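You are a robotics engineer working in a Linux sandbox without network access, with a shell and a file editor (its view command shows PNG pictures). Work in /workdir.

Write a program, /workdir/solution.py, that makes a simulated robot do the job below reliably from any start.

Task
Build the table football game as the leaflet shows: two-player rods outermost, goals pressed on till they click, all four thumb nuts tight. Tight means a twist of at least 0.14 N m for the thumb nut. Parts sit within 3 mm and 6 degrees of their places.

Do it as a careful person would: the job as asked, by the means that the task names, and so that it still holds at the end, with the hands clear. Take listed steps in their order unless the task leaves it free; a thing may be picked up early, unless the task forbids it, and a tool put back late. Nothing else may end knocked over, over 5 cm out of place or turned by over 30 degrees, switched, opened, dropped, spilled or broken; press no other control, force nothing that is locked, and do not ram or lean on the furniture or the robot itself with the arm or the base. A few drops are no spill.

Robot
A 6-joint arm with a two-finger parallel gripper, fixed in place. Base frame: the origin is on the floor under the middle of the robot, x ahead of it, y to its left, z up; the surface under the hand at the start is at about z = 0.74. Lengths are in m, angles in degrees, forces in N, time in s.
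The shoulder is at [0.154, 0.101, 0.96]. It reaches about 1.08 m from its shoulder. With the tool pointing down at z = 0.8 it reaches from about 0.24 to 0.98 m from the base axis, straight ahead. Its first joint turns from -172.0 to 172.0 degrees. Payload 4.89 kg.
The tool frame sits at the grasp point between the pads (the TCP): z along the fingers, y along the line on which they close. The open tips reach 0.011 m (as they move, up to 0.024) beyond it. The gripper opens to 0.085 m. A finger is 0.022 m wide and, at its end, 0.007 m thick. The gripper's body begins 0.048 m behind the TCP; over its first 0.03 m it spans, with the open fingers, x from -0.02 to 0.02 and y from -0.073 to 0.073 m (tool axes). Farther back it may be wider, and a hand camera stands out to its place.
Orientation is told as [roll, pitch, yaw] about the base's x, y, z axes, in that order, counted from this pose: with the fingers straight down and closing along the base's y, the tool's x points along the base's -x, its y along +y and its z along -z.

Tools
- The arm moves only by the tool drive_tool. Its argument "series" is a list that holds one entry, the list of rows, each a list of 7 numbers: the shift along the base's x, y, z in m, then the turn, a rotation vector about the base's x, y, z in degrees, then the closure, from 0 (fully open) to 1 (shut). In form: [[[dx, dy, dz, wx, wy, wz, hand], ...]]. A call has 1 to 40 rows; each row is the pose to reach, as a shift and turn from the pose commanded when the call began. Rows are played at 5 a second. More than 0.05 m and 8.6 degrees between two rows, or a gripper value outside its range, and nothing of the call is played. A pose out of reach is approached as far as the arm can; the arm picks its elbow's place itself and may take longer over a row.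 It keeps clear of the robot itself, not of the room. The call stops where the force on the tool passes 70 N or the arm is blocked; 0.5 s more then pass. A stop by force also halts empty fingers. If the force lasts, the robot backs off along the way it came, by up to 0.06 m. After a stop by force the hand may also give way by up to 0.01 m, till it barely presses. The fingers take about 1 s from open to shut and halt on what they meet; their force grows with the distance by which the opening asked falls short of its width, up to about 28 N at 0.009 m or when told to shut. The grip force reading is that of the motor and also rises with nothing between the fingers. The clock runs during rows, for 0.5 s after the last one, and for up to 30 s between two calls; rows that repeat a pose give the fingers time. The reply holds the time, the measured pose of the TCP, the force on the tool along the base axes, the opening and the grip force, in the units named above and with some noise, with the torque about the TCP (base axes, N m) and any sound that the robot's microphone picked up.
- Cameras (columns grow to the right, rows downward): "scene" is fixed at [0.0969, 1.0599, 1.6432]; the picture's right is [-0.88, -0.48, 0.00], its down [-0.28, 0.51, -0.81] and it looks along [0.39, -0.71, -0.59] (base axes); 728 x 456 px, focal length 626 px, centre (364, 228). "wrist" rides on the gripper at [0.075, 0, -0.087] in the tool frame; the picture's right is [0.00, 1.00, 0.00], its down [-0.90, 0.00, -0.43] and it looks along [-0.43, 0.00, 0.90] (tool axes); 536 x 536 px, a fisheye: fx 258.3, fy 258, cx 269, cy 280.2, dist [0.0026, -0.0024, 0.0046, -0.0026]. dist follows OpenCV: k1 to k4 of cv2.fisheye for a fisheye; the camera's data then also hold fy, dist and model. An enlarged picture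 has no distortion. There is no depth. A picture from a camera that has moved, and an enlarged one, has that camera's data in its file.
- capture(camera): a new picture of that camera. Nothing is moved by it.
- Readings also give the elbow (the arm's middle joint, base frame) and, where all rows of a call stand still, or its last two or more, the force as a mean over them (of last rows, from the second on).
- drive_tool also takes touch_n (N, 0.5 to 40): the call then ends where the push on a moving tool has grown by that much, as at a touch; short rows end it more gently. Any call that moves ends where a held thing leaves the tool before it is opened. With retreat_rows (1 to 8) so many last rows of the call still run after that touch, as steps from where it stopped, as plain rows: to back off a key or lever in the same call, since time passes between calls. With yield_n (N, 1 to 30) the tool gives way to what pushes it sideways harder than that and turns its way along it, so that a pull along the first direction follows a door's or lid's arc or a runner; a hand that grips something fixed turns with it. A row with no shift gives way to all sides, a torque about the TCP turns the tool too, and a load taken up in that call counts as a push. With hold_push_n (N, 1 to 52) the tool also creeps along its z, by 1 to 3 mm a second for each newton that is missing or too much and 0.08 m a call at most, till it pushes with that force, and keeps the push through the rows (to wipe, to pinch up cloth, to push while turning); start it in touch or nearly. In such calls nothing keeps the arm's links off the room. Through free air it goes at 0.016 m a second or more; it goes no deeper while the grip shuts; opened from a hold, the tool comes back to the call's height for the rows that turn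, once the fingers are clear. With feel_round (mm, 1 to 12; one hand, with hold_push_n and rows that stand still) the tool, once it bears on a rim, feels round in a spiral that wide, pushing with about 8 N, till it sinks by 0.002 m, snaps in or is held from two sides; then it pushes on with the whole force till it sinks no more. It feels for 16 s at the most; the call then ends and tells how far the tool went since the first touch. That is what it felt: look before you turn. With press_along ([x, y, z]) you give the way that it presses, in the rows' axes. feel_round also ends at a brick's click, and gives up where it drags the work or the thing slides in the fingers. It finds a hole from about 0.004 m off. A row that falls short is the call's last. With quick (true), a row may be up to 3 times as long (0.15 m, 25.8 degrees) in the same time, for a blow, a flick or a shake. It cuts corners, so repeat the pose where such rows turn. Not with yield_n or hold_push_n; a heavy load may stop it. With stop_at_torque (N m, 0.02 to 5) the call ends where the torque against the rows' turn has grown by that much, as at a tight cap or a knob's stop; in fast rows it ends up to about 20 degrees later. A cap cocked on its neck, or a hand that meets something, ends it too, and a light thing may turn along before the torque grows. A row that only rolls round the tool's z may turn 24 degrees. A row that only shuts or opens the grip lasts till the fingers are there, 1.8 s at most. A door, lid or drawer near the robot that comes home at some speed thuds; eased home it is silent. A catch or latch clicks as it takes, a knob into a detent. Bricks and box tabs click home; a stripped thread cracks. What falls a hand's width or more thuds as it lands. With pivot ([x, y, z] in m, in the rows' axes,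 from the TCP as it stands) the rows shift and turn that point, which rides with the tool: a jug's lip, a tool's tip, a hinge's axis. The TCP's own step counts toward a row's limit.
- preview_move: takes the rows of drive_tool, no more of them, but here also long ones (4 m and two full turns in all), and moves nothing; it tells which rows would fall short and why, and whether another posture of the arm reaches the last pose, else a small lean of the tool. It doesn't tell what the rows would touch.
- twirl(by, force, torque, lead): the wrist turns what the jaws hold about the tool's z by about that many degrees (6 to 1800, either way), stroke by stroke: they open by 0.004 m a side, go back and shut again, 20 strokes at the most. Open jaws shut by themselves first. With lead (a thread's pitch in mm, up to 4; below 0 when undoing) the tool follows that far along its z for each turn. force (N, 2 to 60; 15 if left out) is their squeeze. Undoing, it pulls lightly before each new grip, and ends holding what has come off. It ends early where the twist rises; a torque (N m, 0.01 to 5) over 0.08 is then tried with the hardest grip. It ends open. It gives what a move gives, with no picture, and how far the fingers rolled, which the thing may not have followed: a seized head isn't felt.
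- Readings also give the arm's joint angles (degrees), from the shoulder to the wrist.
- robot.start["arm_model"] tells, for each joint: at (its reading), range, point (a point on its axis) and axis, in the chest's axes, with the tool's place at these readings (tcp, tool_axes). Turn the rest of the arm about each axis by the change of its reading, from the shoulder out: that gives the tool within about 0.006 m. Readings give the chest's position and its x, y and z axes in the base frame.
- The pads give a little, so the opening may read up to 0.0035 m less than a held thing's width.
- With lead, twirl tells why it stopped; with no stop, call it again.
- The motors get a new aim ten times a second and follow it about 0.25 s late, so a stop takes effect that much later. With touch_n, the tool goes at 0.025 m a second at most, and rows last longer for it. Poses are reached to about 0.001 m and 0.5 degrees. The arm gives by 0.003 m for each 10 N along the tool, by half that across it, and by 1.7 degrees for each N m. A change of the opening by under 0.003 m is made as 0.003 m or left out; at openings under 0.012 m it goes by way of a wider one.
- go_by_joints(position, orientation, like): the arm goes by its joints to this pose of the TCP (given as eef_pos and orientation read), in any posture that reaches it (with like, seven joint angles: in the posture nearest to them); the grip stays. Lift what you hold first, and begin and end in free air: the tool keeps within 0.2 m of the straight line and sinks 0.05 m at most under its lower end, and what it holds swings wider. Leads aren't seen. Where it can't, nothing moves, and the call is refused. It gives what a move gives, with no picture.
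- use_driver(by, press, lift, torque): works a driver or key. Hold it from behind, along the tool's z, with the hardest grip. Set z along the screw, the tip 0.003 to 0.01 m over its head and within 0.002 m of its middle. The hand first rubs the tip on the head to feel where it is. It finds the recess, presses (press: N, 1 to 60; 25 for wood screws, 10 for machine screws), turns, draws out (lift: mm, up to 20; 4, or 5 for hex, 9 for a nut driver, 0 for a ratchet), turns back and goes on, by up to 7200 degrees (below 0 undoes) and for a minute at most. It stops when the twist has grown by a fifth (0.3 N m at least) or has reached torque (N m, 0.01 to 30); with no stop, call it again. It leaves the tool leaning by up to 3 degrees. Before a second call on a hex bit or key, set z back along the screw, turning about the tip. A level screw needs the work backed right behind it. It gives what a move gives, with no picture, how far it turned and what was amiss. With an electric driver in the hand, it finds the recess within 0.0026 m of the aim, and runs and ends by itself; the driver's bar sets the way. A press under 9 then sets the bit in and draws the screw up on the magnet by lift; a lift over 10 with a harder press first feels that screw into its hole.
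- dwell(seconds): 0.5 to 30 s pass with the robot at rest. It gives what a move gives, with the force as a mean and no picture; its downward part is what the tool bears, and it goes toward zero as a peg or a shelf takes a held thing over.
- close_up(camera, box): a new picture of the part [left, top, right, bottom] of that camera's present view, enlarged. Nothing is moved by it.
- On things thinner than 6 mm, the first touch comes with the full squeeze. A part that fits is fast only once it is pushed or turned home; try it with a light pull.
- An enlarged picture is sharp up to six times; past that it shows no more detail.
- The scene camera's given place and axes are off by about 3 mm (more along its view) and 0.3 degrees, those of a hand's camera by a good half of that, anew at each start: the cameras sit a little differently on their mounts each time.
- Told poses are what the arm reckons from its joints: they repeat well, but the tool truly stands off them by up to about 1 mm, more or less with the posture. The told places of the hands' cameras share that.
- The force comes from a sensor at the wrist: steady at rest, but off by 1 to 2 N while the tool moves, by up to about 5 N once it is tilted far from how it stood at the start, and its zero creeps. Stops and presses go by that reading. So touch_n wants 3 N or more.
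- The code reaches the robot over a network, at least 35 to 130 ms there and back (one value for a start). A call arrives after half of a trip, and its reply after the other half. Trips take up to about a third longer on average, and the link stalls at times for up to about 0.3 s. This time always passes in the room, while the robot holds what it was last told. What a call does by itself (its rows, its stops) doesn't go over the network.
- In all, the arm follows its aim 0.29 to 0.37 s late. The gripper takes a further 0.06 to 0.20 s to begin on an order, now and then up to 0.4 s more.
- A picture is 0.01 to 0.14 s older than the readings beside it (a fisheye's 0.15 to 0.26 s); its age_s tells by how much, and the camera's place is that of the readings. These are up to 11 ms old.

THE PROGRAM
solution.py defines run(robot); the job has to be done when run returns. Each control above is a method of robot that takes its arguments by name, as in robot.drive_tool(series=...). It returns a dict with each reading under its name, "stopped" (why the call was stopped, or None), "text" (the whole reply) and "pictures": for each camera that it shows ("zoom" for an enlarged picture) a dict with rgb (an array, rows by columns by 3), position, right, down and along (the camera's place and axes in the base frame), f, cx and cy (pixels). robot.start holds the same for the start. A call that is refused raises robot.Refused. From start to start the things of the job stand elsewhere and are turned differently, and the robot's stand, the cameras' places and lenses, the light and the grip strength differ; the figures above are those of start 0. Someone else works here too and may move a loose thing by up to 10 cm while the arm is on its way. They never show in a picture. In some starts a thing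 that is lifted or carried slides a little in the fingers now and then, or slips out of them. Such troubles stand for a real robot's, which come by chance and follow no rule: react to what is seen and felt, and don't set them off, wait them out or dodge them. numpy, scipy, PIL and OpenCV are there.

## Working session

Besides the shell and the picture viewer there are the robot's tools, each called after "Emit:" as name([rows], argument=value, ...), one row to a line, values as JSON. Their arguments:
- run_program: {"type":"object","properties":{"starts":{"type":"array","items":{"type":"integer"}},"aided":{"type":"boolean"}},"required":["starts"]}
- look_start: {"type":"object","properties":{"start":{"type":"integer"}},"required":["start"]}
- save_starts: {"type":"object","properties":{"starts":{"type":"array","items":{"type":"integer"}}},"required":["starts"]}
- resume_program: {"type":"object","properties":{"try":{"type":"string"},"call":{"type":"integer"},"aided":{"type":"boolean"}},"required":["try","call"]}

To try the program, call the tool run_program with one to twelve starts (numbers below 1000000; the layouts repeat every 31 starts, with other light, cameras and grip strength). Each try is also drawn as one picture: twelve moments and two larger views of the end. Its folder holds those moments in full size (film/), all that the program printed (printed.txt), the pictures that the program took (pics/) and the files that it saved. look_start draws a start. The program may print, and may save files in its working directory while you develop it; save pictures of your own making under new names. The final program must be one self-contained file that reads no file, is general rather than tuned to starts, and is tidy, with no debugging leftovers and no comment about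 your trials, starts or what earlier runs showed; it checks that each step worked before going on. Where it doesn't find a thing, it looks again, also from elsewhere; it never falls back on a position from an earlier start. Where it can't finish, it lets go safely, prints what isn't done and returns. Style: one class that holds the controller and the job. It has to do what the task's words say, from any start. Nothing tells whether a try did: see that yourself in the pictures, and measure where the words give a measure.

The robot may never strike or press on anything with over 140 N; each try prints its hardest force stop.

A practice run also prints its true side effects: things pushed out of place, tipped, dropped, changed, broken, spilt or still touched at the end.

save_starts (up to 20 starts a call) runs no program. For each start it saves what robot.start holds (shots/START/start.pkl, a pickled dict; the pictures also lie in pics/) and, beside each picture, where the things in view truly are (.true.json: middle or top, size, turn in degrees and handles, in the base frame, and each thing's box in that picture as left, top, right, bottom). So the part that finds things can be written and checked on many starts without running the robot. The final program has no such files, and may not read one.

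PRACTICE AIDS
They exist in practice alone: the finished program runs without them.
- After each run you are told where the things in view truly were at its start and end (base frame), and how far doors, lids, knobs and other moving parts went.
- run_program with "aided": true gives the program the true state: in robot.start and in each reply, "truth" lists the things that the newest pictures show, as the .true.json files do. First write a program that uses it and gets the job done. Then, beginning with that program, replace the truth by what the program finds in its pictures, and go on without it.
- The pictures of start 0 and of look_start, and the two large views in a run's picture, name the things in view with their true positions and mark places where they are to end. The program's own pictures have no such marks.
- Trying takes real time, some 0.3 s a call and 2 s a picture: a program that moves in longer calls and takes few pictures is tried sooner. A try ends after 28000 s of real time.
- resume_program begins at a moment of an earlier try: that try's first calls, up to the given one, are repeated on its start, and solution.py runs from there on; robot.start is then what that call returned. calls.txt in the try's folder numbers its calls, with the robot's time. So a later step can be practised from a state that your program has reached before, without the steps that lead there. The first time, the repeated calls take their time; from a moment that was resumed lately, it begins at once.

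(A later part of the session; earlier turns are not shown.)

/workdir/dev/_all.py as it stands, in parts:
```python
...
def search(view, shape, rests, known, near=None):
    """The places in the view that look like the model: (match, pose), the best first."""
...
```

```bash
cd /workdir && cat dev/ln.sh; echo; dev/ln.sh 018_start6 795 900 190
```

```text
#!/bin/bash
# ln.sh run from to [width]: compact log between line numbers
sed -n "$2,$3p" /workdir/runs/$1/log.txt | grep -v -E "capture|^> (measure_|locate|let_go|pick|fit_in|check|sits|lower)" | sed "s/, / /g; s/'//g; s/ drive / /; s/{quick: True}/q/; s/  */ /g; s/{touch_n: \([0-9]*\)}/t\1/; s/ g4[0-9]//; s/ g0//; s/STOP stopped in row/STOP/; s/: the force on.*//; s/ t[0-9]*\.[0-9] / /" | cut -c1-${4:-170}

#415 17 q [843.6 -483.2 853.4] [11.8 -0.2 -74.9] F [-0.05 0.48 -0.8] T [-0.09 0.02 0.02] w37.4 
 view 71
 found (865.3 -477.3 740.3 | 0.00 0.00 0.00) share 0.82 n 95
#417 15 t7 [860.9 -478.1 770.6] [12.3 -0.1 -74.9] F [-0.3 0.7 -0.4] T [-0.11 -0.07 0.01] w37.4 
 view 72
 preclose (865.6 -477.1 740.8 | 0.03 -0.00 0.01) share 0.80 n 95
#419 2 [861.5 -478.6 775.3] [12.5 -0.3 -74.9] F [-0.06 0.79 4.0] T [-0.08 -0.1 0.01] w0.0 g23 
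#420 2 [861.6 -478.6 774.9] [12.6 -0.3 -74.9] F [-0.21 0.73 -0.97] T [-0.06 -0.07 0.01] w38.2 
TROUBLE the fingers did not get it
#421 3 [844.0 -482.9 853.3] [12.1 0.0 -74.9] F [0.2 0.9 -1.0] T [-0.11 0.01 -0.01] w38.2 
> recover
#422 6 [844.6 -482.8 883.2] [12.1 0.0 -74.9] F [-0.1 0.4 -1.1] T [-0.06 -0.04 0.0] w38.2 
> do_step thumb nut
#423 6 q [844.4 -482.6 853.5] [12.1 0.0 -74.9] F [0.08 0.39 -1.05] T [-0.09 -0.04 0.03] w38.2 
 view 73
 found (871.4 -477.0 740.3 | 0.00 0.00 0.00) share 0.87 n 94
#425 15 t7 [867.5 -477.8 770.0] [12.1 0.0 -74.9] F [0.0 0.0 -0.9] T [-0.01 -0.03 0.03] w38.2 
 view 74
 preclose (871.4 -476.8 740.6 | -0.05 -0.04 -0.00) share 0.78 n 94
#427 2 [867.5 -477.8 770.4] [12.1 0.0 -74.9] F [-0.04 0.0 -0.48] T [-0.02 -0.03 0.04] w20.2 g28 
#428 18 q [597.0 -226.4 885.4] [-0.5 -0.2 90.8] F [0.2 0.5 -1.4] T [-0.09 0.03 0.03] w20.2 g29 
#429 6 q [575.2 -206.2 870.2] [0.1 0.1 104.9] F [0.34 0.43 -1.36] T [-0.14 0.03 0.04] w20.2 g28 
 view 75
 held (1.7 0.3 30.3 | -179.99 -0.04 105.00) share 0.69 n 67 slid 1.9 0.3 0.0 | 0.0 0.0 0.0
 board (663.3 -60.4 760.1 | -0.03 0.02 -89.93) share 1.00 n 127
#431 7 t7 [575.4 -204.2 860.0] [0.1 0.1 104.9] F [0.3 0.87 -0.95] T [-0.12 0.05 0.03] w20.2 g29 
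#432 4 [575.3 -204.2 858.4] [0.1 0.1 104.9] F [-0.71 0.99 0.37] T [-0.12 0.07 0.04] w19.1 g28 
#433 4 [575.3 -204.2 858.4] [0.1 0.1 104.9] F [-1.24 1.68 6.4] T [-0.1 0.1 0.05] w19.1 g29 
> wiggle 
#434 18 [575.3 -204.2 858.3] [0.1 0.1 104.9] F [-1.41 1.48 6.48] T [-0.04 0.08 0.03] w19.1 g29 
 bears at 7.9
> start_thread
#435 13 q [575.6 -205.3 857.7] [0.3 0.4 -54.0] F [-2.7 9.6 5.2] T [0.02 0.1 0.05] w19.1 g29 
#436 13 q [575.0 -204.5 857.1] [-0.1 0.2 159.6] F [1.06 2.46 3.52] T [-0.06 -0.01 0.06] w19.1 g29 
#437 3 [575.0 -204.5 857.1] [-0.1 0.2 159.6] F [0.99 2.31 3.58] T [-0.05 0.0 0.06] w19.1 g29 
#438 3 [575.0 -204.5 857.1] [-0.1 0.2 159.6] F [2.11 1.98 1.47] T [-0.02 0.0 0.06] w19.1 g29 
#439 3 [574.9 -204.4 857.1] [0.0 0.3 159.6] F [4.09 -0.66 -1.45] T [-0.07 -0.01 0.05] w19.1 g29 
#440 3 [575.0 -204.5 857.1] [0.0 0.2 159.6] F [0.23 0.14 -0.9] T [-0.1 -0.03 0.06] w19.1 g29 
#441 3 [575.0 -204.5 857.1] [0.0 0.2 159.6] F [0.14 0.11 -3.81] T [-0.06 -0.01 0.05] w19.1 g29 
#442 1 [575.0 -204.5 857.1] [0.0 0.2 159.6] F [0.1 0.2 -4.2] T [-0.05 0.01 0.05] w19.1 g29 
> tighten
#443 2 [574.8 -204.4 858.2] [0.4 -0.2 159.6] F [0.09 0.43 -1.6] T [-0.12 0.03 0.04] w29.5 
#444 1 [576.6 -205.9 858.1] [0.0 0.1 159.6] F [0.2 0.6 -1.3] T [-0.12 0.04 0.04] w29.5 
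#445 twirl {by: 1800 force: 15 torque: 0.25 lead: 1.0} [575.2 -204.8 855.8] [-0.4 0.0 169.6] F [0.17 0.49 -0.6] T [-0.08 0.07 0.02] w29.5 fingers rolled: 890.0 strokes: 6
#446 1 [576.5 -205.1 855.9] [0.3 -0.1 169.6] F [0.0 0.6 -0.7] T [-0.1 0.01 0.03] w29.5 
#447 twirl {by: 1800 force: 15 torque: 0.25 lead: 1.0} [574.9 -204.8 854.0] [-0.6 -0.3 170.2] F [0.17 0.53 -0.71] T [-0.06 0.04 0.02] w29.5 fingers rolled: 720.0 strokes: 5
#448 1 [576.4 -205.7 854.1] [0.3 -0.1 170.2] F [0.2 0.7 -0.6] T [-0.13 0.02 0.05] w29.5 
#449 twirl {by: 1800 force: 15 torque: 0.25 lead: 1.0} [576.2 -204.6 856.8] [-0.1 -0.1 170.2] F [0.19 2.68 1.1] T [-0.1 0.05 0.0] w0.0 g24 STOP the grip shut on nothing fingers rolled: 0.0 s
> is_tight
#450 2 [576.2 -204.7 857.3] [0.0 0.0 170.2] F [0.02 0.85 -0.79] T [-0.14 0.09 0.01] w0.0 g23 
#451 3 [576.2 -204.6 857.3] [0.0 0.0 169.2] F [0.01 0.5 -0.64] T [-0.1 0.01 0.01] w0.0 g24 
#452 3 [576.2 -204.6 857.3] [0.0 0.0 168.2] F [-0.27 0.73 -0.84] T [-0.13 -0.01 0.02] w0.0 g24 
#453 3 [576.2 -204.6 857.3] [0.0 0.0 167.2] F [-0.16 0.67 -0.88] T [-0.12 -0.01 0.0] w0.0 g24 
#454 3 [576.3 -204.6 857.3] [-0.1 0.0 166.2] F [-0.05 0.73 -0.75] T [-0.13 0.03 0.03] w0.0 g23 
#455 3 [576.3 -204.6 857.3] [-0.1 0.0 165.2] F [0.13 0.77 -0.63] T [-0.12 0.05 0.03] w0.0 g23 
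#456 3 [576.3 -204.6 857.3] [-0.1 0.0 164.2] F [0.3 0.6 -0.71] T [-0.07 0.05 0.01] w0.0 g23 
#457 3 [576.3 -204.5 857.3] [-0.1 0.0 163.2] F [0.32 0.64 -0.42] T [-0.12 0.02 0.02] w0.0 g24 
#458 3 [576.2 -204.5 857.3] [-0.1 0.0 162.2] F [0.04 0.88 -0.72] T [-0.13 0.02 0.02] w0.0 g23 
#459 2 [576.3 -204.5 857.3] [-0.1 0.0 162.2] F [0.05 0.89 -0.74] T [-0.13 0.01 0.01] w29.9 
#460 1 [576.2 -204.5 857.3] [-0.1 0.0 170.4] F [0.1 0.9 -0.6] T [-0.14 0.02 0.02] w29.9 
 tight False
#461 1 [576.7 -205.3 857.1] [-0.1 0.0 170.3] F [0.3 1.1 -0.6] T [-0.15 0.04 0.01] w29.9 
#462 twirl {by: 1800 force: 15 torque: 0.25 lead: 1.0} [576.7 -205.3 857.1] [-0.1 0.0 170.3] F [0.19 1.07 -0.73] T [-0.13 0.03 0.01] w0.0 g23 STOP the jaws are shut and hold nothing fingers 
> is_tight
#463 2 [576.7 -205.3 857.1] [-0.1 0.0 170.3] F [0.19 1.06 -0.76] T [-0.14 0.03 0.02] w0.0 g23 
#464 3 [576.7 -205.3 857.1] [-0.1 0.0 169.2] F [0.28 0.84 -0.73] T [-0.14 0.03 0.02] w0.0 g24 
#465 3 [576.7 -205.3 857.1] [-0.1 0.0 168.2] F [0.12 0.9 -0.95] T [-0.12 0.0 0.02] w0.0 g23 
#466 3 [576.7 -205.2 857.1] [-0.1 0.0 167.2] F [0.25 0.83 -0.67] T [-0.13 0.0 0.04] w0.0 g23 
#467 3 [576.7 -205.2 857.1] [-0.1 0.0 166.2] F [0.33 0.57 -0.75] T [-0.11 0.01 0.02] w0.0 g23 
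#468 3 [576.7 -205.2 857.1] [-0.1 0.0 165.2] F [0.33 0.5 -0.81] T [-0.07 0.03 0.01] w0.0 g24 
#469 3 [576.7 -205.2 857.1] [-0.1 0.0 164.2] F [0.39 0.6 -0.95] T [-0.07 0.07 0.01] w0.0 g23 
#470 3 [576.7 -205.2 857.1] [-0.1 0.0 163.1] F [0.12 0.52 -0.95] T [-0.06 0.03 0.02] w0.0 g24 
#471 3 [576.7 -205.2 857.1] [-0.1 0.0 162.1] F [-0.09 0.81 -0.84] T [-0.17 -0.05 0.03] w0.0 g24 
#472 3 [576.7 -205.2 857.1] [-0.1 0.0 161.1] F [0.09 1.06 -0.69] T [-0.16 0.01 0.01] w0.0 g23 
#473 2 [576.7 -205.2 857.1] [-0.1 0.0 161.1] F [0.14 1.09 -0.67] T [-0.15 0.04 0.01] w29.9 
#474 2 [576.7 -205.1 857.1] [-0.1 0.0 170.2] F [0.1 0.6 -0.5] T [-0.1 0.03 0.03] w29.9 
 tight False
#475 1 [576.7 -205.1 857.1] [-0.1 0.0 170.1] F [0.3 0.4 -0.6] T [-0.07 0.06 0.03] w29.9 
#476 twirl {by: 1800 force: 15 torque: 0.25 lead: 1.0} [576.7 -205.0 857.1] [0.3 0.3 170.2] F [0.31 0.4 -0.87] T [-0.09 0.04 0.01] w0.0 g23 STOP the jaws are shut and hold nothing fingers ro
> is_tight
#477 2 [576.7 -205.0 857.1] [0.3 0.3 170.2] F [0.31 0.4 -0.88] T [-0.09 0.02 0.02] w0.0 g23 
#478 3 [576.7 -205.1 857.1] [0.3 0.3 169.1] F [-0.02 0.61 -0.82] T [-0.1 -0.03 0.03] w0.0 g23 
#479 3 [576.7 -205.0 857.1] [0.3 0.3 168.1] F [-0.06 0.71 -0.62] T [-0.13 -0.02 0.02] w0.0 g24 
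#480 3 [576.7 -205.1 857.1] [0.3 0.3 167.1] F [-0.02 0.79 -0.46] T [-0.17 0.0 0.02] w0.0 g23 
#481 3 [576.7 -205.0 857.2] [0.3 0.3 166.1] F [-0.05 0.92 -0.69] T [-0.14 0.01 0.01] w0.0 g23 
#482 3 [576.7 -205.0 857.2] [0.3 0.3 165.2] F [-0.03 0.74 -0.4] T [-0.11 -0.03 0.01] w0.0 g23 
#483 3 [576.7 -205.1 857.2] [0.3 0.3 164.2] F [0.02 0.8 -0.56] T [-0.12 0.01 0.01] w0.0 g23 
#484 3 [576.7 -205.0 857.2] [0.3 0.3 163.2] F [-0.01 0.74 -0.54] T [-0.12 0.0 0.01] w0.0 g23 
#485 3 [576.8 -205.0 857.2] [0.3 0.3 162.2] F [0.15 0.56 -0.69] T [-0.09 0.03 0.02] w0.0 g23 
#486 2 [576.8 -205.0 857.2] [0.3 0.3 162.2] F [0.18 0.55 -0.69] T [-0.11 0.04 0.02] w29.9 
#487 1 [576.8 -205.0 857.2] [0.3 0.3 170.3] F [-0.1 0.3 -0.8] T [-0.06 -0.02 0.02] w29.9 
 tight False
#488 1 [576.7 -205.0 857.2] [-0.1 0.0 170.2] F [-0.1 0.7 -0.7] T [-0.1 0.0 0.04] w29.9 
#489 twirl {by: 1800 force: 15 torque: 0.25 lead: 1.0} [576.0 -205.4 857.4] [-0.1 0.0 170.2] F [-0.1 0.4 -0.41] T [-0.07 -0.01 0.02] w0.0 g23 STOP the jaws are shut and hold nothing fingers 
> is_tight
```

```bash
cd /workdir && dev/ln.sh 018_start9 690 752 190
```

```text
 found (960.9 -333.9 740.3 | 0.00 0.00 0.00) share 0.83 n 94
#356 15 t7 [957.9 -331.2 770.2] [-12.0 0.1 60.2] F [1.1 0.8 0.9] T [-0.15 0.17 -0.01] w38.3 
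 view 64
 preclose (960.3 -333.8 740.8 | 0.09 0.01 0.00) share 0.85 n 94
#358 2 [957.9 -331.3 770.6] [-12.1 0.1 60.2] F [1.41 0.65 1.05] T [-0.15 0.21 -0.02] w20.0 
#359 18 q [801.8 -14.6 870.4] [0.0 -0.2 150.5] F [0.96 0.79 0.78] T [-0.15 0.12 0.03] w20.0 
 view 65
 held (1.7 -0.6 30.4 | -179.96 -0.04 -120.00) share 0.54 n 70 slid 1.0 -0.6 -0.0 | -0.1 -0.0 0.0
 board (714.3 -161.2 759.9 | 0.02 0.01 -89.74) share 0.83 n 215
#361 7 t7 [800.6 -15.6 860.1] [0.0 -0.2 150.5] F [0.99 0.87 1.09] T [-0.15 0.15 0.03] w20.0 
#362 4 [800.7 -15.5 858.9] [-0.1 -0.2 150.5] F [0.82 0.91 3.35] T [-0.12 0.14 0.05] w20.0 g39 
> wiggle 
#363 18 [800.1 -14.8 858.5] [-0.3 0.0 150.0] F [2.67 4.1 4.04] T [-0.09 0.19 0.04] w19.2 g39 
 bears at 8.1
> start_thread
#364 12 q [801.9 -15.1 858.0] [-0.3 0.2 -6.1] F [-3.5 -2.0 4.9] T [-0.23 0.3 0.04] w19.2 
#365 11 q [800.3 -15.6 857.7] [-0.3 -0.1 -162.5] F [-2.0 4.3 4.9] T [0.0 0.21 0.04] w19.2 
#366 3 q [800.3 -15.5 857.7] [-0.3 -0.1 -176.6] F [-0.34 2.77 4.43] T [-0.12 0.17 0.06] w19.2 
#367 3 [800.3 -15.5 857.7] [-0.3 -0.1 -176.6] F [-0.18 3.04 2.4] T [-0.13 0.16 0.01] w19.2 
#368 3 [800.3 -15.5 857.7] [-0.4 -0.1 -176.6] F [0.09 3.22 0.4] T [-0.12 0.16 0.01] w19.2 
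#369 3 [800.2 -15.4 857.7] [-0.1 0.0 -176.6] F [1.45 1.39 -1.05] T [-0.03 0.23 0.03] w19.2 
#370 3 [800.2 -15.3 857.7] [0.0 0.0 -176.6] F [1.36 0.8 -4.26] T [-0.09 0.23 0.01] w19.2 
#371 1 [800.2 -15.3 857.7] [0.0 0.1 -176.6] F [0.8 0.9 -2.3] T [-0.11 0.23 0.01] w19.2 
> tighten
#372 2 [800.2 -15.3 858.8] [0.0 0.1 -176.6] F [0.85 0.69 0.33] T [-0.13 0.1 0.02] w30.5 
#373 1 [802.0 -14.3 858.7] [0.0 0.0 -176.6] F [0.8 0.8 1.0] T [-0.15 0.1 0.02] w30.5 
#374 twirl {by: 1800 force: 15 torque: 0.25 lead: 1.0} [801.2 -15.9 860.4] [0.4 0.0 13.2] F [0.91 1.08 1.28] T [-0.19 0.13 0.03] w0.0 g33 STOP the grip shut on nothing fingers rolled: 170.0 
> is_tight
#375 2 [801.2 -15.9 860.4] [0.4 0.0 13.2] F [0.96 1.11 0.99] T [-0.21 0.13 0.02] w0.0 g32 
#376 3 [801.2 -15.9 860.4] [0.4 0.0 12.2] F [0.96 0.84 0.94] T [-0.17 0.13 0.02] w0.0 g32 
#377 3 [801.2 -15.9 860.4] [0.4 0.0 11.2] F [0.94 0.71 1.1] T [-0.16 0.15 0.02] w0.0 g32 
#378 3 [801.2 -15.9 860.4] [0.4 0.0 10.1] F [0.9 0.73 1.08] T [-0.16 0.15 0.02] w0.0 g32 
#379 3 [801.2 -15.9 860.4] [0.4 0.0 9.1] F [0.76 0.72 0.92] T [-0.14 0.11 0.02] w0.0 g32 
#380 3 [801.2 -15.9 860.4] [0.4 0.0 8.1] F [0.76 0.78 0.93] T [-0.15 0.09 0.02] w0.0 g32 
#381 3 [801.2 -15.9 860.4] [0.4 0.0 7.1] F [0.9 0.86 1.02] T [-0.15 0.14 0.02] w0.0 g32 
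#382 3 [801.2 -15.9 860.4] [0.4 0.0 6.1] F [0.78 1.05 1.05] T [-0.21 0.08 0.01] w0.0 g32 
#383 3 [801.2 -15.9 860.4] [0.4 0.0 5.0] F [0.6 1.15 0.91] T [-0.21 0.09 0.02] w0.0 g32 
#384 2 [801.2 -15.9 860.4] [0.4 0.0 5.0] F [0.59 1.19 1.03] T [-0.2 0.1 0.02] w30.0 
#385 1 [801.2 -15.9 860.4] [0.4 0.0 13.2] F [0.9 0.6 1.4] T [-0.14 0.14 0.03] w30.0 
 tight False
#386 1 [801.6 -14.4 860.5] [0.0 -0.2 13.3] F [1.0 0.9 0.9] T [-0.17 0.14 0.02] w30.0 
#387 twirl {by: 1800 force: 15 torque: 0.25 lead: 1.0} [801.6 -14.3 860.5] [0.0 -0.2 13.3] F [0.87 0.9 0.9] T [-0.16 0.12 0.02] w0.0 g32 STOP the jaws are shut and hold nothing fingers rolle
> is_tight
#388 2 [801.6 -14.3 860.5] [0.0 -0.2 13.3] F [0.85 0.86 0.88] T [-0.18 0.1 0.01] w0.0 g32 
#389 3 [801.6 -14.4 860.5] [0.0 -0.2 12.3] F [0.7 0.81 0.87] T [-0.18 0.09 0.02] w0.0 g32 
#390 3 [801.6 -14.3 860.5] [0.0 -0.2 11.3] F [0.54 0.74 0.84] T [-0.14 0.09 0.03] w0.0 g32 
#391 3 [801.6 -14.3 860.5] [0.0 -0.2 10.3] F [0.66 0.65 0.96] T [-0.17 0.1 0.02] w0.0 g32 
#392 3 [801.6 -14.3 860.5] [0.0 -0.2 9.3] F [0.93 0.7 0.8] T [-0.12 0.16 0.03] w0.0 g32 
#393 3 [801.6 -14.4 860.5] [0.0 -0.2 8.3] F [0.83 0.75 0.87] T [-0.17 0.16 0.02] w0.0 g31 
#394 3 [801.6 -14.4 860.5] [0.0 -0.2 7.3] F [0.65 0.6 0.88] T [-0.15 0.13 0.02] w0.0 g32 
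#395 3 [801.6 -14.4 860.5] [0.0 -0.2 6.3] F [0.69 0.77 0.81] T [-0.15 0.12 0.02] w0.0 g32 
#396 3 [801.6 -14.4 860.6] [0.0 -0.2 5.3] F [0.91 0.81 0.77] T [-0.17 0.12 0.01] w0.0 g32 
#397 2 [801.6 -14.4 860.5] [0.0 -0.2 5.3] F [0.89 0.84 0.73] T [-0.17 0.11 0.0] w30.0 
#398 1 [801.6 -14.4 860.6] [0.0 -0.2 13.1] F [0.8 0.5 1.1] T [-0.12 0.12 0.01] w30.0 
 tight False
#399 1 [801.6 -14.5 860.5] [-0.2 0.3 13.2] F [0.9 0.7 0.8] T [-0.15 0.13 0.01] w30.0 
#400 twirl {by: 1800 force: 15 torque: 0.25 lead: 1.0} [801.6 -14.4 860.5] [-0.2 0.3 13.2] F [0.88 0.63 0.72] T [-0.15 0.14 0.03] w0.0 g32 STOP the jaws are shut and hold nothing fingers rol
> is_tight
```

```bash
cd /workdir && dev/ln.sh 018_start7 680 745 170; echo ......; dev/ln.sh 018_start7 812 852 170
```

```text
> do_step thumb nut
#339 11 q [904.8 -234.6 852.4] [-0.1 -0.1 -80.0] F [0.22 0.33 0.94] T [-0.03 0.04 0.01] w38.5 
 view 65
 found (904.2 -234.5 740.1 | 0.00 0.00 0.00) share 0.84 n 94
#341 15 t7 [903.8 -234.4 767.0] [0.3 0.2 -74.9] F [1.1 0.8 1.2] T [-0.12 0.16 0.0] w38.5 
 view 66
 preclose (903.9 -234.3 740.5 | -0.04 -0.05 -0.00) share 0.80 n 94
#343 2 [903.8 -234.4 766.9] [0.3 0.2 -74.9] F [0.76 0.77 0.98] T [-0.16 0.13 0.01] w20.8 
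#344 18 q [600.2 -76.8 881.4] [0.1 0.1 90.9] F [1.0 -0.1 -0.3] T [0.01 0.12 0.01] w20.8 
#345 6 q [575.9 -63.7 867.5] [0.0 0.0 104.6] F [0.67 0.22 1.14] T [-0.03 0.06 0.02] w20.8 
 view 67
 held (-2.1 0.6 26.7 | 179.95 0.05 105.00) share 0.82 n 67 slid -1.9 0.6 -0.1 | -0.0 -0.1 -0.0
 board (662.3 -209.3 760.0 | 0.01 0.06 -90.20) share 0.99 n 211
#347 7 t7 [575.3 -66.1 856.1] [0.0 0.0 105.1] F [0.96 0.52 0.58] T [-0.01 0.19 0.01] w20.8 
#348 4 [575.7 -65.9 854.2] [0.0 0.0 105.1] F [0.25 0.45 0.15] T [-0.07 0.03 0.01] w20.8 
#349 4 [575.3 -66.1 852.6] [0.1 0.0 105.1] F [-0.93 0.22 1.82] T [-0.01 0.16 0.01] w20.8 
#350 5 [575.3 -66.1 852.6] [0.0 0.0 105.1] F [-1.25 0.88 7.73] T [-0.03 0.19 0.02] w20.8 
 bears at 5.8
> start_thread
#351 14 q [574.2 -63.9 852.3] [0.3 -0.3 -59.7] F [5.6 -1.2 6.4] T [-0.07 -0.25 0.03] w20.8 
#352 12 q [576.3 -65.0 851.7] [0.3 0.0 173.0] F [-2.38 -3.42 8.13] T [-0.27 -0.11 0.02] w20.8 
#353 3 [576.3 -65.0 851.7] [0.2 0.0 173.0] F [-0.99 -0.82 7.91] T [-0.22 -0.05 0.01] w20.8 
#354 3 [576.3 -65.0 851.7] [0.2 0.0 173.0] F [0.02 -0.59 5.5] T [-0.25 -0.09 0.0] w20.8 
#355 3 [576.3 -65.0 851.7] [0.2 0.0 173.0] F [0.87 -1.04 3.39] T [-0.29 -0.12 0.01] w20.8 
#356 3 [576.3 -65.0 851.7] [0.2 0.0 172.9] F [1.0 -1.05 3.2] T [-0.27 -0.07 0.0] w20.8 
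#357 3 [576.3 -65.0 851.8] [0.2 0.0 172.9] F [1.65 -1.32 0.78] T [-0.23 -0.09 0.0] w20.8 
TROUBLE it has not caught its thread
> recover
#358 6 [575.4 -64.3 878.3] [-0.1 -0.4 172.9] F [0.0 -0.2 -10.5] T [-0.05 0.03 -0.02] w20.8 
> do_step thumb nut
#359 12 q [575.8 -64.6 878.0] [0.1 0.2 -26.5] F [0.0 0.5 -10.8] T [-0.03 0.11 -0.02] w19.5 
#360 14 q [575.7 -66.2 866.5] [-0.1 0.0 104.7] F [-0.06 0.21 0.47] T [-0.04 -0.03 0.01] w19.5 
 view 68
 held (-1.1 0.8 30.1 | -179.33 -0.08 105.00) share 0.84 n 76 slid 1.0 0.2 3.4 | -0.1 0.7 0.0
 board (655.1 -206.8 759.7 | 0.01 0.05 -88.42) share 0.97 n 200
#362 8 t7 [564.2 -65.4 859.2] [0.2 -0.5 106.7] F [0.24 0.56 1.02] T [-0.07 0.04 0.0] w19.5 
#363 4 [564.3 -65.6 857.7] [0.1 -0.5 106.7] F [-0.5 0.34 2.59] T [-0.22 -0.07 0.01] w19.5 
> wiggle 
#364 18 [564.0 -65.7 857.7] [-0.3 -0.7 106.5] F [0.24 0.46 4.12] T [-0.18 0.03 0.02] w19.5 
 bears at 7.7
> start_thread
#365 14 q [562.7 -64.2 857.1] [0.1 -0.8 -59.4] F [6.3 0.9 2.4] T [-0.13 -0.1 0.02] w19.2 
#366 12 q [564.8 -65.3 856.6] [0.1 -0.8 172.3] F [0.27 -4.5 3.64] T [-0.01 -0.03 0.01] w19.2 
#367 3 [564.8 -65.2 856.6] [0.1 -0.8 172.3] F [0.76 -4.1 1.27] T [0.0 -0.06 0.01] w19.2 
#368 3 [564.8 -65.3 856.6] [0.1 -0.8 172.3] F [0.76 -0.8 -1.36] T [0.03 -0.05 -0.02] w19.2 
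#369 3 [564.8 -65.3 856.6] [0.1 -0.8 172.3] F [-0.14 -0.28 -2.06] T [0.06 -0.03 -0.02] w19.2 
#370 1 [564.8 -65.3 856.6] [0.1 -0.8 172.3] F [-0.2 -0.3 -1.8] T [0.01 -0.03 0.0] w19.2 
> tighten
#371 2 [564.7 -65.1 857.7] [0.1 -0.8 172.3] F [0.15 0.28 0.6] T [-0.08 0.05 0.0] w30.4 
#372 1 [563.2 -65.3 857.4] [0.0 -0.1 172.3] F [0.6 0.7 1.2] T [-0.12 0.1 -0.02] w30.4 
#373 twirl {by: 1800 force: 15 torque: 0.25 lead: 1.0} [563.3 -65.5 855.3] [-1.0 -0.5 -177.5] F [-0.89 0.19 0.42] T [-0.01 -0.1 -0.01] w29.6 fingers rolled: 890.0 strokes
#374 1 [563.9 -66.1 855.3] [0.3 0.0 -177.6] F [-0.5 1.0 0.4] T [-0.16 -0.06 0.0] w29.6 
#375 twirl {by: 1800 force: 15 torque: 0.25 lead: 1.0} [564.1 -65.3 852.5] [-0.3 -0.4 -177.1] F [-0.4 0.58 1.03] T [-0.14 -0.01 0.0] w29.6 fingers rolled: 900.0 strokes: 
#376 1 [563.0 -65.6 852.5] [0.1 -0.1 -177.1] F [-0.3 0.7 0.8] T [-0.12 -0.02 0.0] w29.1 
......
 view 72
 found (801.7 -367.5 740.1 | 0.00 0.00 0.00) share 0.76 n 94
#419 15 t7 [801.1 -367.6 767.0] [0.1 0.0 -60.0] F [-0.4 0.3 0.4] T [-0.06 -0.05 0.01] w38.5 
 view 73
 preclose (801.2 -367.3 740.6 | -0.11 0.02 0.00) share 0.77 n 94
#421 2 [801.1 -367.6 767.1] [0.1 0.0 -60.0] F [-0.56 0.08 0.58] T [-0.04 -0.09 0.0] w20.8 
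#422 18 q [588.6 -355.3 880.8] [0.2 -0.2 107.6] F [0.5 0.6 0.0] T [-0.1 0.09 -0.01] w20.8 
#423 6 q [571.1 -353.9 866.0] [0.0 -0.1 121.3] F [0.06 0.7 0.74] T [-0.16 0.0 -0.01] w20.8 
 view 74
 held (-2.5 0.2 26.9 | -179.96 -0.02 120.00) share 0.86 n 63 slid -2.3 0.2 -0.1 | -0.0 0.0 0.0
 board (656.1 -206.4 760.4 | -0.01 0.06 -88.40) share 0.91 n 166
#425 6 t7 [573.8 -355.9 856.7] [0.0 0.0 121.8] F [-0.06 0.62 0.41] T [-0.08 0.01 0.01] w20.8 
#426 4 [573.7 -355.9 854.5] [0.0 -0.1 121.8] F [-0.95 0.85 0.49] T [-0.16 -0.04 0.01] w20.8 
#427 4 [573.3 -356.3 852.9] [0.0 -0.1 121.8] F [-1.75 0.3 1.85] T [-0.12 0.06 -0.01] w20.8 
#428 5 [573.3 -356.3 852.9] [0.0 -0.1 121.8] F [-1.56 1.36 7.17] T [-0.1 0.09 0.0] w20.8 
 bears at 5.7
> start_thread
#429 12 q [571.6 -354.4 852.5] [0.1 -0.4 -37.6] F [2.9 -1.8 6.1] T [-0.23 -0.05 0.03] w20.8 
#430 11 q [573.8 -355.4 851.8] [0.0 -0.2 162.6] F [-4.2 0.0 7.2] T [-0.14 0.06 0.02] w20.8 
#431 3 q [573.7 -355.7 851.7] [0.0 -0.2 148.1] F [-3.76 0.03 5.95] T [-0.18 0.01 0.02] w20.8 
#432 3 [573.7 -355.8 851.7] [0.0 -0.2 148.1] F [-1.96 1.62 5.95] T [-0.2 0.04 0.02] w20.8 
#433 3 [573.6 -355.7 851.7] [-0.1 -0.1 148.1] F [1.03 -1.03 3.39] T [-0.21 0.03 0.01] w20.8 
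#434 3 [573.6 -355.8 851.7] [-0.1 -0.1 148.1] F [0.09 0.3 1.79] T [-0.17 -0.04 0.01] w20.8 
#435 3 [573.6 -355.8 851.7] [-0.1 -0.1 148.1] F [-0.21 1.23 1.18] T [-0.19 0.0 0.02] w20.8 
#436 3 [573.6 -355.8 851.8] [-0.1 -0.1 148.1] F [-0.05 1.06 -1.34] T [-0.2 -0.03 0.01] w20.8 
TROUBLE it has not caught its thread
> recover
#437 6 [574.3 -355.2 878.6] [0.4 -0.3 148.2] F [0.7 2.4 -12.3] T [-0.34 0.23 0.04] w21.3 
> do_step thumb nut
> set_aside
#438 20 q [568.7 -452.8 846.4] [-0.5 -1.1 -60.1] F [-0.4 3.0 -7.2] T [0.07 0.01 0.02] w19.2 STOP 19
TROUBLE the way was cut short: stopped in row 19
> recover
#439 6 [569.2 -451.9 874.4] [-1.5 -1.4 -60.1] F [1.1 2.6 -12.4] T [-0.42 0.34 -0.01] w19.5 stops so far: 1 the hardest at 70 N
> do_step thumb nut
```

```bash
cd /workdir && dev/ln.sh 018_start10 262 302 170; ls runs/018_start10 | head -80 | tr '\n' ' '
```

```text
#142 6 [625.2 -59.6 873.4] [0.1 -0.4 -89.7] F [0.1 0.1 -0.8] T [0.0 0.03 -0.02] w18.1 
 view 25
 board (714.2 -61.0 760.0 | 0.02 0.00 -89.87) share 1.00 n 365
 off (0.5 -0.3 -0.2 | -0.04 -0.39 0.24) share 0.96 n 466 True
SAVED 143 cpu 41
> do_step red goal
#144 14 q [478.5 347.3 853.4] [7.9 -0.2 -86.2] F [0.39 -0.03 -0.05] T [-0.01 0.09 0.02] w84.4 
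 view 26
 found (491.9 348.4 740.0 | 0.01 0.01 -86.56) share 0.85 n 328
#146 15 t7 [491.0 348.7 769.9] [8.1 0.0 -86.5] F [-0.5 0.1 -0.3] T [-0.03 -0.06 0.01] w84.4 
 view 27
 preclose (492.1 348.1 739.6 | 0.07 -0.70 -86.40) share 0.97 n 274
#148 2 [490.9 348.7 769.6] [8.1 0.0 -86.5] F [-0.02 0.06 0.04] T [-0.02 -0.01 0.02] w68.4 g39 
#149 2 [490.9 348.7 769.6] [8.1 0.0 -86.5] F [0.03 0.1 -0.11] T [-0.03 0.05 0.01] w84.0 
TROUBLE the fingers did not get it
#150 3 [478.9 347.4 853.5] [8.2 0.0 -86.5] F [-0.3 -0.1 -0.4] T [0.01 -0.04 0.01] w84.0 
> recover
#151 6 [478.8 347.9 883.8] [8.2 0.0 -86.5] F [0.4 0.1 -0.7] T [0.0 0.06 -0.01] w84.0 
> do_step red goal
#152 6 q [478.6 347.9 853.6] [8.1 0.0 -86.5] F [0.1 0.04 -0.23] T [0.03 -0.03 0.02] w84.0 
 view 28
 found (492.3 348.5 740.3 | -0.06 0.09 -86.52) share 0.83 n 329
#154 15 t7 [491.8 348.7 770.2] [8.1 0.0 -86.5] F [-0.1 0.0 -0.2] T [-0.01 -0.01 0.02] w84.0 
 view 29
 preclose (492.6 348.2 740.0 | 0.04 -0.66 -86.36) share 0.95 n 274
#156 2 [491.8 348.7 770.5] [8.2 0.0 -86.5] F [-0.1 0.0 0.17] T [-0.01 -0.02 0.02] w68.4 g39 
#157 2 [491.9 348.5 770.2] [8.0 0.2 -86.5] F [-0.08 0.17 0.18] T [-0.01 0.0 0.02] w84.0 
TROUBLE the fingers did not get it
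#158 3 [479.4 347.2 854.1] [8.0 0.2 -86.5] F [0.4 -0.1 -0.5] T [0.01 0.05 0.0] w84.0 
> recover
calls.txt film film.png load012.pkl load016.pkl load020.pkl load024.pkl log.txt pics printed.txt solution.py state115.pkl state143.pkl state18.pkl state52.pkl state86.pkl v010.jpg v012.jpg v013.jpg v014.jpg v016.jpg v017.jpg v018.jpg v020.jpg v021.jpg v022.jpg v024.jpg v025.jpg v026.jpg v028.jpg v030.jpg v032.jpg v034.jpg v036.jpg v038.jpg v040.jpg v042.jpg v044.jpg v046.jpg v048.jpg 
```

```bash
cd /workdir && cat > dev/picks.py <<'E'
import sys,re,glob
for run in sys.argv[1:]:
    L=open(f'/workdir/runs/{run}/log.txt').read().split('\n')
    name=''
    for i,l in enumerate(L):
        if l.startswith('> pick'): name=l[7:]
        if 'preclose' in l:
            m=next((re.search(r'\] \[([-\d.]+), ([-\d.]+), ([-\d.]+)\] F.*w([\d.]+)',x) for x in L[i:i+3] if x.startswith('#') and ' F ' in x),None)
            if m and (abs(float(m[1]))>3 or abs(float(m[2]))>3):
                nxt=[]
                for x in L[i+1:]:
                    if x.startswith('> pick') or x.startswith('SAVED'): break
                    if re.search('held|TROUBLE|set_aside|bears|wiggle',x): nxt.append(re.sub(r'held.*share','',x).strip())
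                print(run,i,name,'slant',m[1],'lean',m[2],'w',m[4],' ; '.join(nxt)[:170])
E
python dev/picks.py $(ls runs | grep -E '^01[5-8]') | grep -v "018_start10"
```

```text
017_start11 108 end wall  slant 0.1 lean 40.1 w 22.0 0.86 n 308 slid 0.2 0.9 -0.7 | 0.2 -0.6 -0.1 ; > wiggle ; bears at 1.5
017_start11 554 top rail  slant -0.4 lean 9.8 w 22.0 0.96 n 300 slid -0.6 0.3 -0.5 | -0.0 0.1 0.0 ; bears at 0.5
017_start11 641 thumb nut  slant 0.0 lean -10.1 w 37.6 TROUBLE it is no longer between the fingers
017_start11 656 thumb nut  slant 0.0 lean -10.0 w 37.6 TROUBLE it is no longer between the fingers
017_start11 671 thumb nut  slant 0.0 lean -10.0 w 37.6 TROUBLE it is no longer between the fingers
017_start11 686 thumb nut  slant 0.0 lean -10.0 w 37.6 TROUBLE it is no longer between the fingers
017_start11 701 thumb nut  slant 0.0 lean -10.0 w 37.6 TROUBLE it is no longer between the fingers
017_start11 716 thumb nut  slant 0.0 lean -10.0 w 37.6 TROUBLE it is no longer between the fingers
017_start11 731 thumb nut  slant 0.0 lean -10.0 w 37.6 TROUBLE it is no longer between the fingers
017_start11 746 thumb nut  slant 0.0 lean -10.0 w 37.6 TROUBLE it is no longer between the fingers
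017_start11 761 thumb nut  slant 0.0 lean -10.0 w 37.6 TROUBLE it is no longer between the fingers
017_start11 776 thumb nut  slant 0.0 lean -10.0 w 37.6 TROUBLE it is no longer between the fingers
017_start11 791 thumb nut  slant 0.0 lean -10.0 w 37.6 TROUBLE it is no longer between the fingers
017_start11 806 thumb nut  slant -0.1 lean -10.4 w 37.6 TROUBLE it is no longer between the fingers
017_start3 109 end wall  slant -0.2 lean -30.1 w 22.0 0.89 n 434 slid 0.4 -0.1 0.4 | 0.1 0.2 -0.0 ; bears at 0.8
017_start3 532 top rail  slant 0.2 lean 10.2 w 22.0 0.95 n 304 slid 0.1 -0.1 0.3 | 0.0 -0.2 -0.1 ; bears at 0.2
017_start3 670 thumb nut  slant 0.0 lean -9.9 w 20.8 > set_aside ; bears at 0.5
017_start3 743 thumb nut  slant 0.0 lean -10.0 w 20.8 > set_aside ; bears at 0.4
017_start4 670 thumb nut  slant 0.0 lean -10.0 w 20.9 > set_aside ; bears at 0.0
017_start7 113 end wall  slant -8.0 lean 9.9 w 22.1 0.67 n 270 slid -0.4 -0.6 -0.8 | -0.0 -0.0 -0.0 ; bears at 0.2
017_start8 810 thumb nut  slant -0.1 lean -29.8 w 19.1 > set_aside ; bears at 0.5
017_start8 888 red score bar  slant -0.3 lean 10.3 w 16.1 0.81 n 316 slid -1.5 1.3 0.2 | -0.0 -0.6 0.0 ; bears at -1.0
017_start9 116 end wall  slant -0.1 lean -30.1 w 21.9 0.83 n 444 slid 1.3 0.6 -0.4 | 0.2 0.4 -0.1 ; bears at 0.4
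018_start11 121 end wall  slant 0.1 lean 39.7 w 22.0 0.91 n 307 slid -0.0 1.0 -0.6 | 0.1 -0.2 0.0 ; > wiggle ; bears at 1.2
018_start11 359 red three-player rod  slant 4.2 lean -1.2 w 23.9 TROUBLE it is no longer between the fingers
018_start11 571 top rail  slant 0.4 lean 10.0 w 22.0 0.92 n 300 slid -0.8 0.2 -0.5 | 0.0 -0.2 -0.0 ; bears at 0.3
018_start11 661 thumb nut  slant 11.9 lean -0.1 w 21.6 0.66 n 94 slid 0.9 0.1 0.1 | 0.1 0.0 -0.0 ; > wiggle ; bears at 8.2
018_start11 710 thumb nut  slant 0.1 lean -19.9 w 19.3 > set_aside
018_start11 782 thumb nut  slant -0.1 lean -29.9 w 20.3 > set_aside
018_start11 879 red score bar  slant 7.9 lean 0.1 w 16.4 0.55 n 282 slid 0.8 1.1 -1.0 | -0.1 0.8 -0.5 ; > wiggle ; bears at 1.5
018_start12 311 blue goal  slant -0.1 lean -10.0 w 66.0 0.83 n 232 slid -0.3 -0.1 -0.6 | -0.2 0.3 0.2 ; > wiggle ; bears at 1.5 ; TROUBLE it does not click ; TROUBLE it has slid in the fingers ; 0.92 n 217 slid -0.7 -0.2 -4.8 
018_start12 456 red two-player rod  slant 3.3 lean 0.4 w 5.9 0.80 n 350 slid -0.3 1.0 -1.2 | 2.1 -0.4 0.1 ; bears at 1.3
018_start12 800 thumb nut  slant -0.2 lean -19.9 w 19.5 > set_aside
018_start13 683 thumb nut  slant 12.0 lean 0.1 w 20.0 0.73 n 64 slid 0.7 -0.3 -0.1 | 0.0 -0.0 -0.0 ; bears at 6.4
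018_start13 734 thumb nut  slant 12.1 lean 0.1 w 21.1 0.68 n 84 slid 0.5 0.6 0.0 | -0.0 0.0 0.0 ; > wiggle ; bears at 8.0
018_start13 782 red score bar  slant -0.1 lean -20.1 w 15.9 0.81 n 281 slid -1.7 0.2 1.9 | 0.1 -0.6 0.2 ; bears at -1.5
018_start13 819 blue score bar  slant 0.1 lean -10.1 w 15.9 0.80 n 269 slid 1.1 0.6 -0.5 | 0.2 0.3 0.1 ; > wiggle ; bears at -0.4
018_start6 309 blue goal  slant -0.2 lean -20.0 w 32.0 > set_aside
018_start6 451 red two-player rod  slant -0.1 lean -12.8 w 6.1 0.86 n 298 slid -1.1 -0.4 -0.0 | 1.9 0.5 -0.0 ; bears at 0.5
018_start6 802 thumb nut  slant 12.5 lean -0.3 w 0.0 TROUBLE the fingers did not get it
018_start6 819 thumb nut  slant 12.1 lean 0.0 w 20.2 0.69 n 67 slid 1.9 0.3 0.0 | 0.0 0.0 0.0 ; > wiggle ; bears at 7.9
018_start7 126 end wall  slant -8.3 lean 9.6 w 22.1 0.79 n 286 slid 1.7 0.9 -0.8 | 0.2 0.7 0.1 ; bears at 0.5
018_start7 553 top rail  slant -0.2 lean 10.2 w 22.1 0.96 n 315 slid 0.9 -0.2 1.4 | -0.0 0.5 0.1 ; bears at -0.9
018_start7 595 top rail  slant -0.1 lean 20.1 w 22.1 0.94 n 302 slid 0.2 -0.4 3.4 | 0.0 -0.7 -0.1 ; > wiggle ; > wiggle ; > wiggle ; bears at 4.4
018_start9 121 end wall  slant -0.1 lean -30.3 w 21.9 0.86 n 429 slid 1.6 0.8 -0.1 | -0.0 0.6 -0.2 ; bears at 0.1
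018_start9 693 thumb nut  slant -12.1 lean 0.1 w 20.0 0.54 n 70 slid 1.0 -0.6 -0.0 | -0.1 -0.0 0.0 ; > wiggle ; bears at 8.1
```

```bash
cd /workdir && dev/ln.sh 018_start6 300 400 170
```

```text
> do_step blue goal
#158 15 q [785.3 587.0 852.1] [0.2 -20.0 31.9] F [-0.4 1.08 0.28] T [-0.06 -0.09 -0.07] w50.0 
 view 29
 found (830.7 615.2 739.8 | -0.02 -0.04 -57.62) share 1.00 n 263
#160 15 t7 [810.0 602.4 773.8] [0.2 -20.0 32.4] F [-0.7 0.4 0.1] T [-0.06 -0.1 -0.04] w50.0 
 view 30
 preclose (831.0 615.3 740.0 | -0.12 -0.07 -57.67) share 0.95 n 260
#162 2 [810.0 602.3 774.0] [-0.2 -20.0 32.5] F [-0.65 0.32 0.1] T [-0.07 -0.08 -0.04] w32.0 g28 
> set_aside
#163 15 q [599.5 515.6 789.3] [0.0 -20.2 90.0] F [-0.03 0.98 -0.27] T [-0.12 -0.04 -0.03] w32.0 g29 
#164 24 t4 [599.7 515.7 774.3] [0.0 -20.2 90.0] F [-0.2 0.8 0.5] T [-0.15 -0.03 -0.03] w32.0 g29 STOP 12
#165 2 [599.7 515.7 774.2] [0.0 -20.2 90.0] F [-0.28 0.81 0.27] T [-0.13 -0.04 -0.04] w41.8 
#166 6 [600.0 491.3 839.7] [0.0 -20.2 90.0] F [-0.6 0.9 -0.2] T [-0.11 -0.08 -0.08] w41.8 
> do_step blue goal
#167 13 q [600.3 539.6 853.6] [-0.1 0.0 180.0] F [-0.35 0.09 -0.07] T [0.03 -0.09 0.0] w83.9 
 view 31
 found (600.0 539.5 740.0 | 0.00 0.11 179.93) share 0.88 n 314
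#169 15 t7 [600.0 539.4 769.1] [0.0 0.0 180.0] F [-0.6 0.4 -0.2] T [-0.05 -0.1 0.0] w83.9 
 view 32
 preclose (599.9 539.5 740.3 | -0.02 0.25 179.93) share 0.85 n 278
#171 2 [600.0 539.5 769.5] [-0.1 0.0 180.0] F [-0.51 0.26 -0.03] T [-0.05 -0.08 0.01] w65.9 g29 
#172 24 q [663.8 -234.2 865.3] [0.2 0.3 90.1] F [-0.61 -0.17 -0.47] T [0.04 -0.11 0.01] w65.9 g28 
 view 33
 held (-0.9 -0.0 29.0 | -179.92 2.99 -179.92) share 0.74 n 220 slid -0.9 -0.0 -0.5 | -0.1 -3.0 0.1
 board (663.1 -60.2 760.0 | -0.00 0.02 -89.99) share 1.00 n 162
#174 22 t7 [663.4 -232.9 796.8] [-0.2 2.9 90.1] F [-0.02 -0.01 -0.16] T [-0.02 0.0 0.0] w65.9 g28 
#175 4 [663.5 -232.7 794.7] [-0.2 2.9 90.1] F [-0.34 0.13 -0.35] T [-0.02 -0.07 0.0] w65.9 g28 
#176 4 [663.5 -232.6 794.4] [-0.1 2.8 90.0] F [-1.18 0.8 3.69] T [0.0 -0.11 0.0] w65.9 g28 
> wiggle 
#177 18 [662.6 -232.4 792.4] [-0.3 3.0 90.0] F [-1.13 2.44 -0.42] T [0.1 -0.05 -0.02] w65.9 g28 
#178 5 [662.6 -232.6 791.0] [-0.4 3.1 90.0] F [-0.78 0.47 1.81] T [0.03 -0.09 0.0] w65.9 g28 
 bears at 2.1
> press_home 
#179 10 {hold_push_n: 16} [663.3 -232.6 790.3] [-0.2 2.9 90.0] F [-2.58 1.53 14.18] T [0.1 0.15 -0.01] w65.9 g29 
#180 10 {hold_push_n: 24} [663.4 -233.7 787.1] [-0.3 3.3 90.0] F [-3.89 1.55 21.17] T [0.03 0.24 0.0] w65.9 g28 
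#181 10 {hold_push_n: 32} [663.2 -234.0 782.2] [-0.3 3.2 90.0] F [-6.64 2.96 28.71] T [0.02 0.21 0.05] w65.9 g29 
#182 10 {hold_push_n: 40} [663.2 -234.1 782.1] [-0.2 3.1 90.0] F [-9.38 5.58 38.97] T [0.09 0.21 0.0] w65.9 g29 
TROUBLE it does not click
> recover
#183 6 [662.9 -234.0 794.5] [-0.3 3.0 90.0] F [-0.4 0.1 -0.4] T [-0.03 -0.08 0.0] w65.9 g28 
> do_step blue goal
#184 10 q [662.6 -233.8 858.1] [-0.3 3.0 90.0] F [-0.5 0.02 -0.73] T [-0.03 -0.11 -0.02] w65.9 g28 
 view 34
TROUBLE it has slid in the fingers
 held (-2.6 -0.4 25.1 | -179.92 6.74 -179.81) share 0.58 n 200 slid -1.7 -0.4 -3.9 | 0.0 -3.8 0.1
> recover
#186 6 [662.9 -234.4 888.0] [-0.3 3.0 90.0] F [-0.5 0.1 -0.9] T [-0.03 -0.09 0.01] w65.9 g28 
> do_step blue goal
> set_aside
#187 13 q [779.9 -390.8 779.8] [-0.2 6.4 90.0] F [-0.23 -0.14 -0.9] T [-0.02 -0.07 0.03] w65.9 g28 
#188 24 t4 [780.1 -390.5 763.1] [-0.1 6.4 90.0] F [0.3 -0.2 0.3] T [0.0 0.01 0.01] w65.9 g28 STOP 15
#189 2 [780.1 -390.5 763.2] [-0.1 6.4 90.0] F [-0.05 -0.16 -0.27] T [0.0 -0.04 -0.01] w76.0 
#190 6 [779.5 -382.3 832.7] [-0.2 6.5 90.0] F [-0.3 0.2 -1.0] T [-0.07 -0.07 0.0] w76.0 
> do_step blue goal
#191 7 q [780.1 -390.0 853.8] [-0.1 0.3 90.1] F [-0.15 0.57 -0.47] T [-0.06 -0.02 -0.01] w83.9 
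 view 35
 found (780.6 -392.2 739.8 | -0.02 0.10 -89.80) share 0.88 n 312
#193 15 t7 [781.0 -391.8 768.2] [0.1 -0.2 90.1] F [-0.6 0.8 -0.4] T [-0.11 -0.09 0.0] w83.9 
 view 36
 preclose (780.3 -391.5 739.7 | -0.08 -0.22 -89.61) share 0.89 n 348
#195 2 [781.0 -391.7 768.5] [0.2 -0.2 90.1] F [-0.57 0.74 -0.06] T [-0.1 -0.09 -0.01] w65.9 g29 
#196 18 q [672.3 -246.5 863.3] [0.1 0.0 -76.0] F [-0.2 0.0 -0.7] T [0.0 -0.03 0.02] w65.9 g28 
#197 5 q [663.9 -234.4 863.4] [0.0 0.1 -89.9] F [0.01 0.38 -0.85] T [-0.06 0.01 0.02] w65.9 g28 
 view 37
 held (-1.2 0.7 28.5 | -179.78 0.53 -0.28) share 0.90 n 301 slid -1.8 0.7 -0.2 | 0.2 0.5 -0.3
 board (663.7 -60.1 760.0 | -0.01 -0.08 -89.97) share 1.00 n 381
#199 22 t7 [662.9 -232.5 796.8] [0.4 -0.7 -90.4] F [-0.27 0.2 -0.63] T [-0.03 -0.04 0.0] w65.9 g29 
#200 4 [662.7 -232.7 794.8] [0.4 -0.7 -90.4] F [-0.44 0.43 -0.72] T [-0.1 -0.08 0.03] w65.9 g28 
#201 4 [662.7 -232.7 792.4] [0.4 -0.7 -90.4] F [0.0 0.46 -0.57] T [-0.09 0.0 0.02] w65.9 g28 
#202 4 [662.6 -232.5 790.5] [0.4 -0.7 -90.4] F [-0.17 0.18 -0.63] T [-0.08 -0.03 0.02] w65.9 g29 
#203 4 [662.8 -232.8 789.9] [0.4 -0.6 -90.3] F [-0.63 0.33 2.71] T [0.0 -0.04 0.02] w65.9 g28 
 bears at 1.1
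> press_home 
#204 10 {hold_push_n: 16} [662.9 -232.6 788.6] [0.3 -0.5 -90.3] F [-3.19 1.53 13.86] T [0.15 0.14 0.04] w65.9 g28 heard: snap
#205 2 [662.9 -232.7 788.6] [0.3 -0.5 -90.3] F [-0.31 0.09 -0.36] T [-0.04 -0.05 0.03] w76.0 
#206 6 [662.3 -231.7 851.1] [0.3 -0.5 -90.3] F [-0.3 0.0 -1.0] T [-0.01 -0.06 -0.01] w76.0 
```

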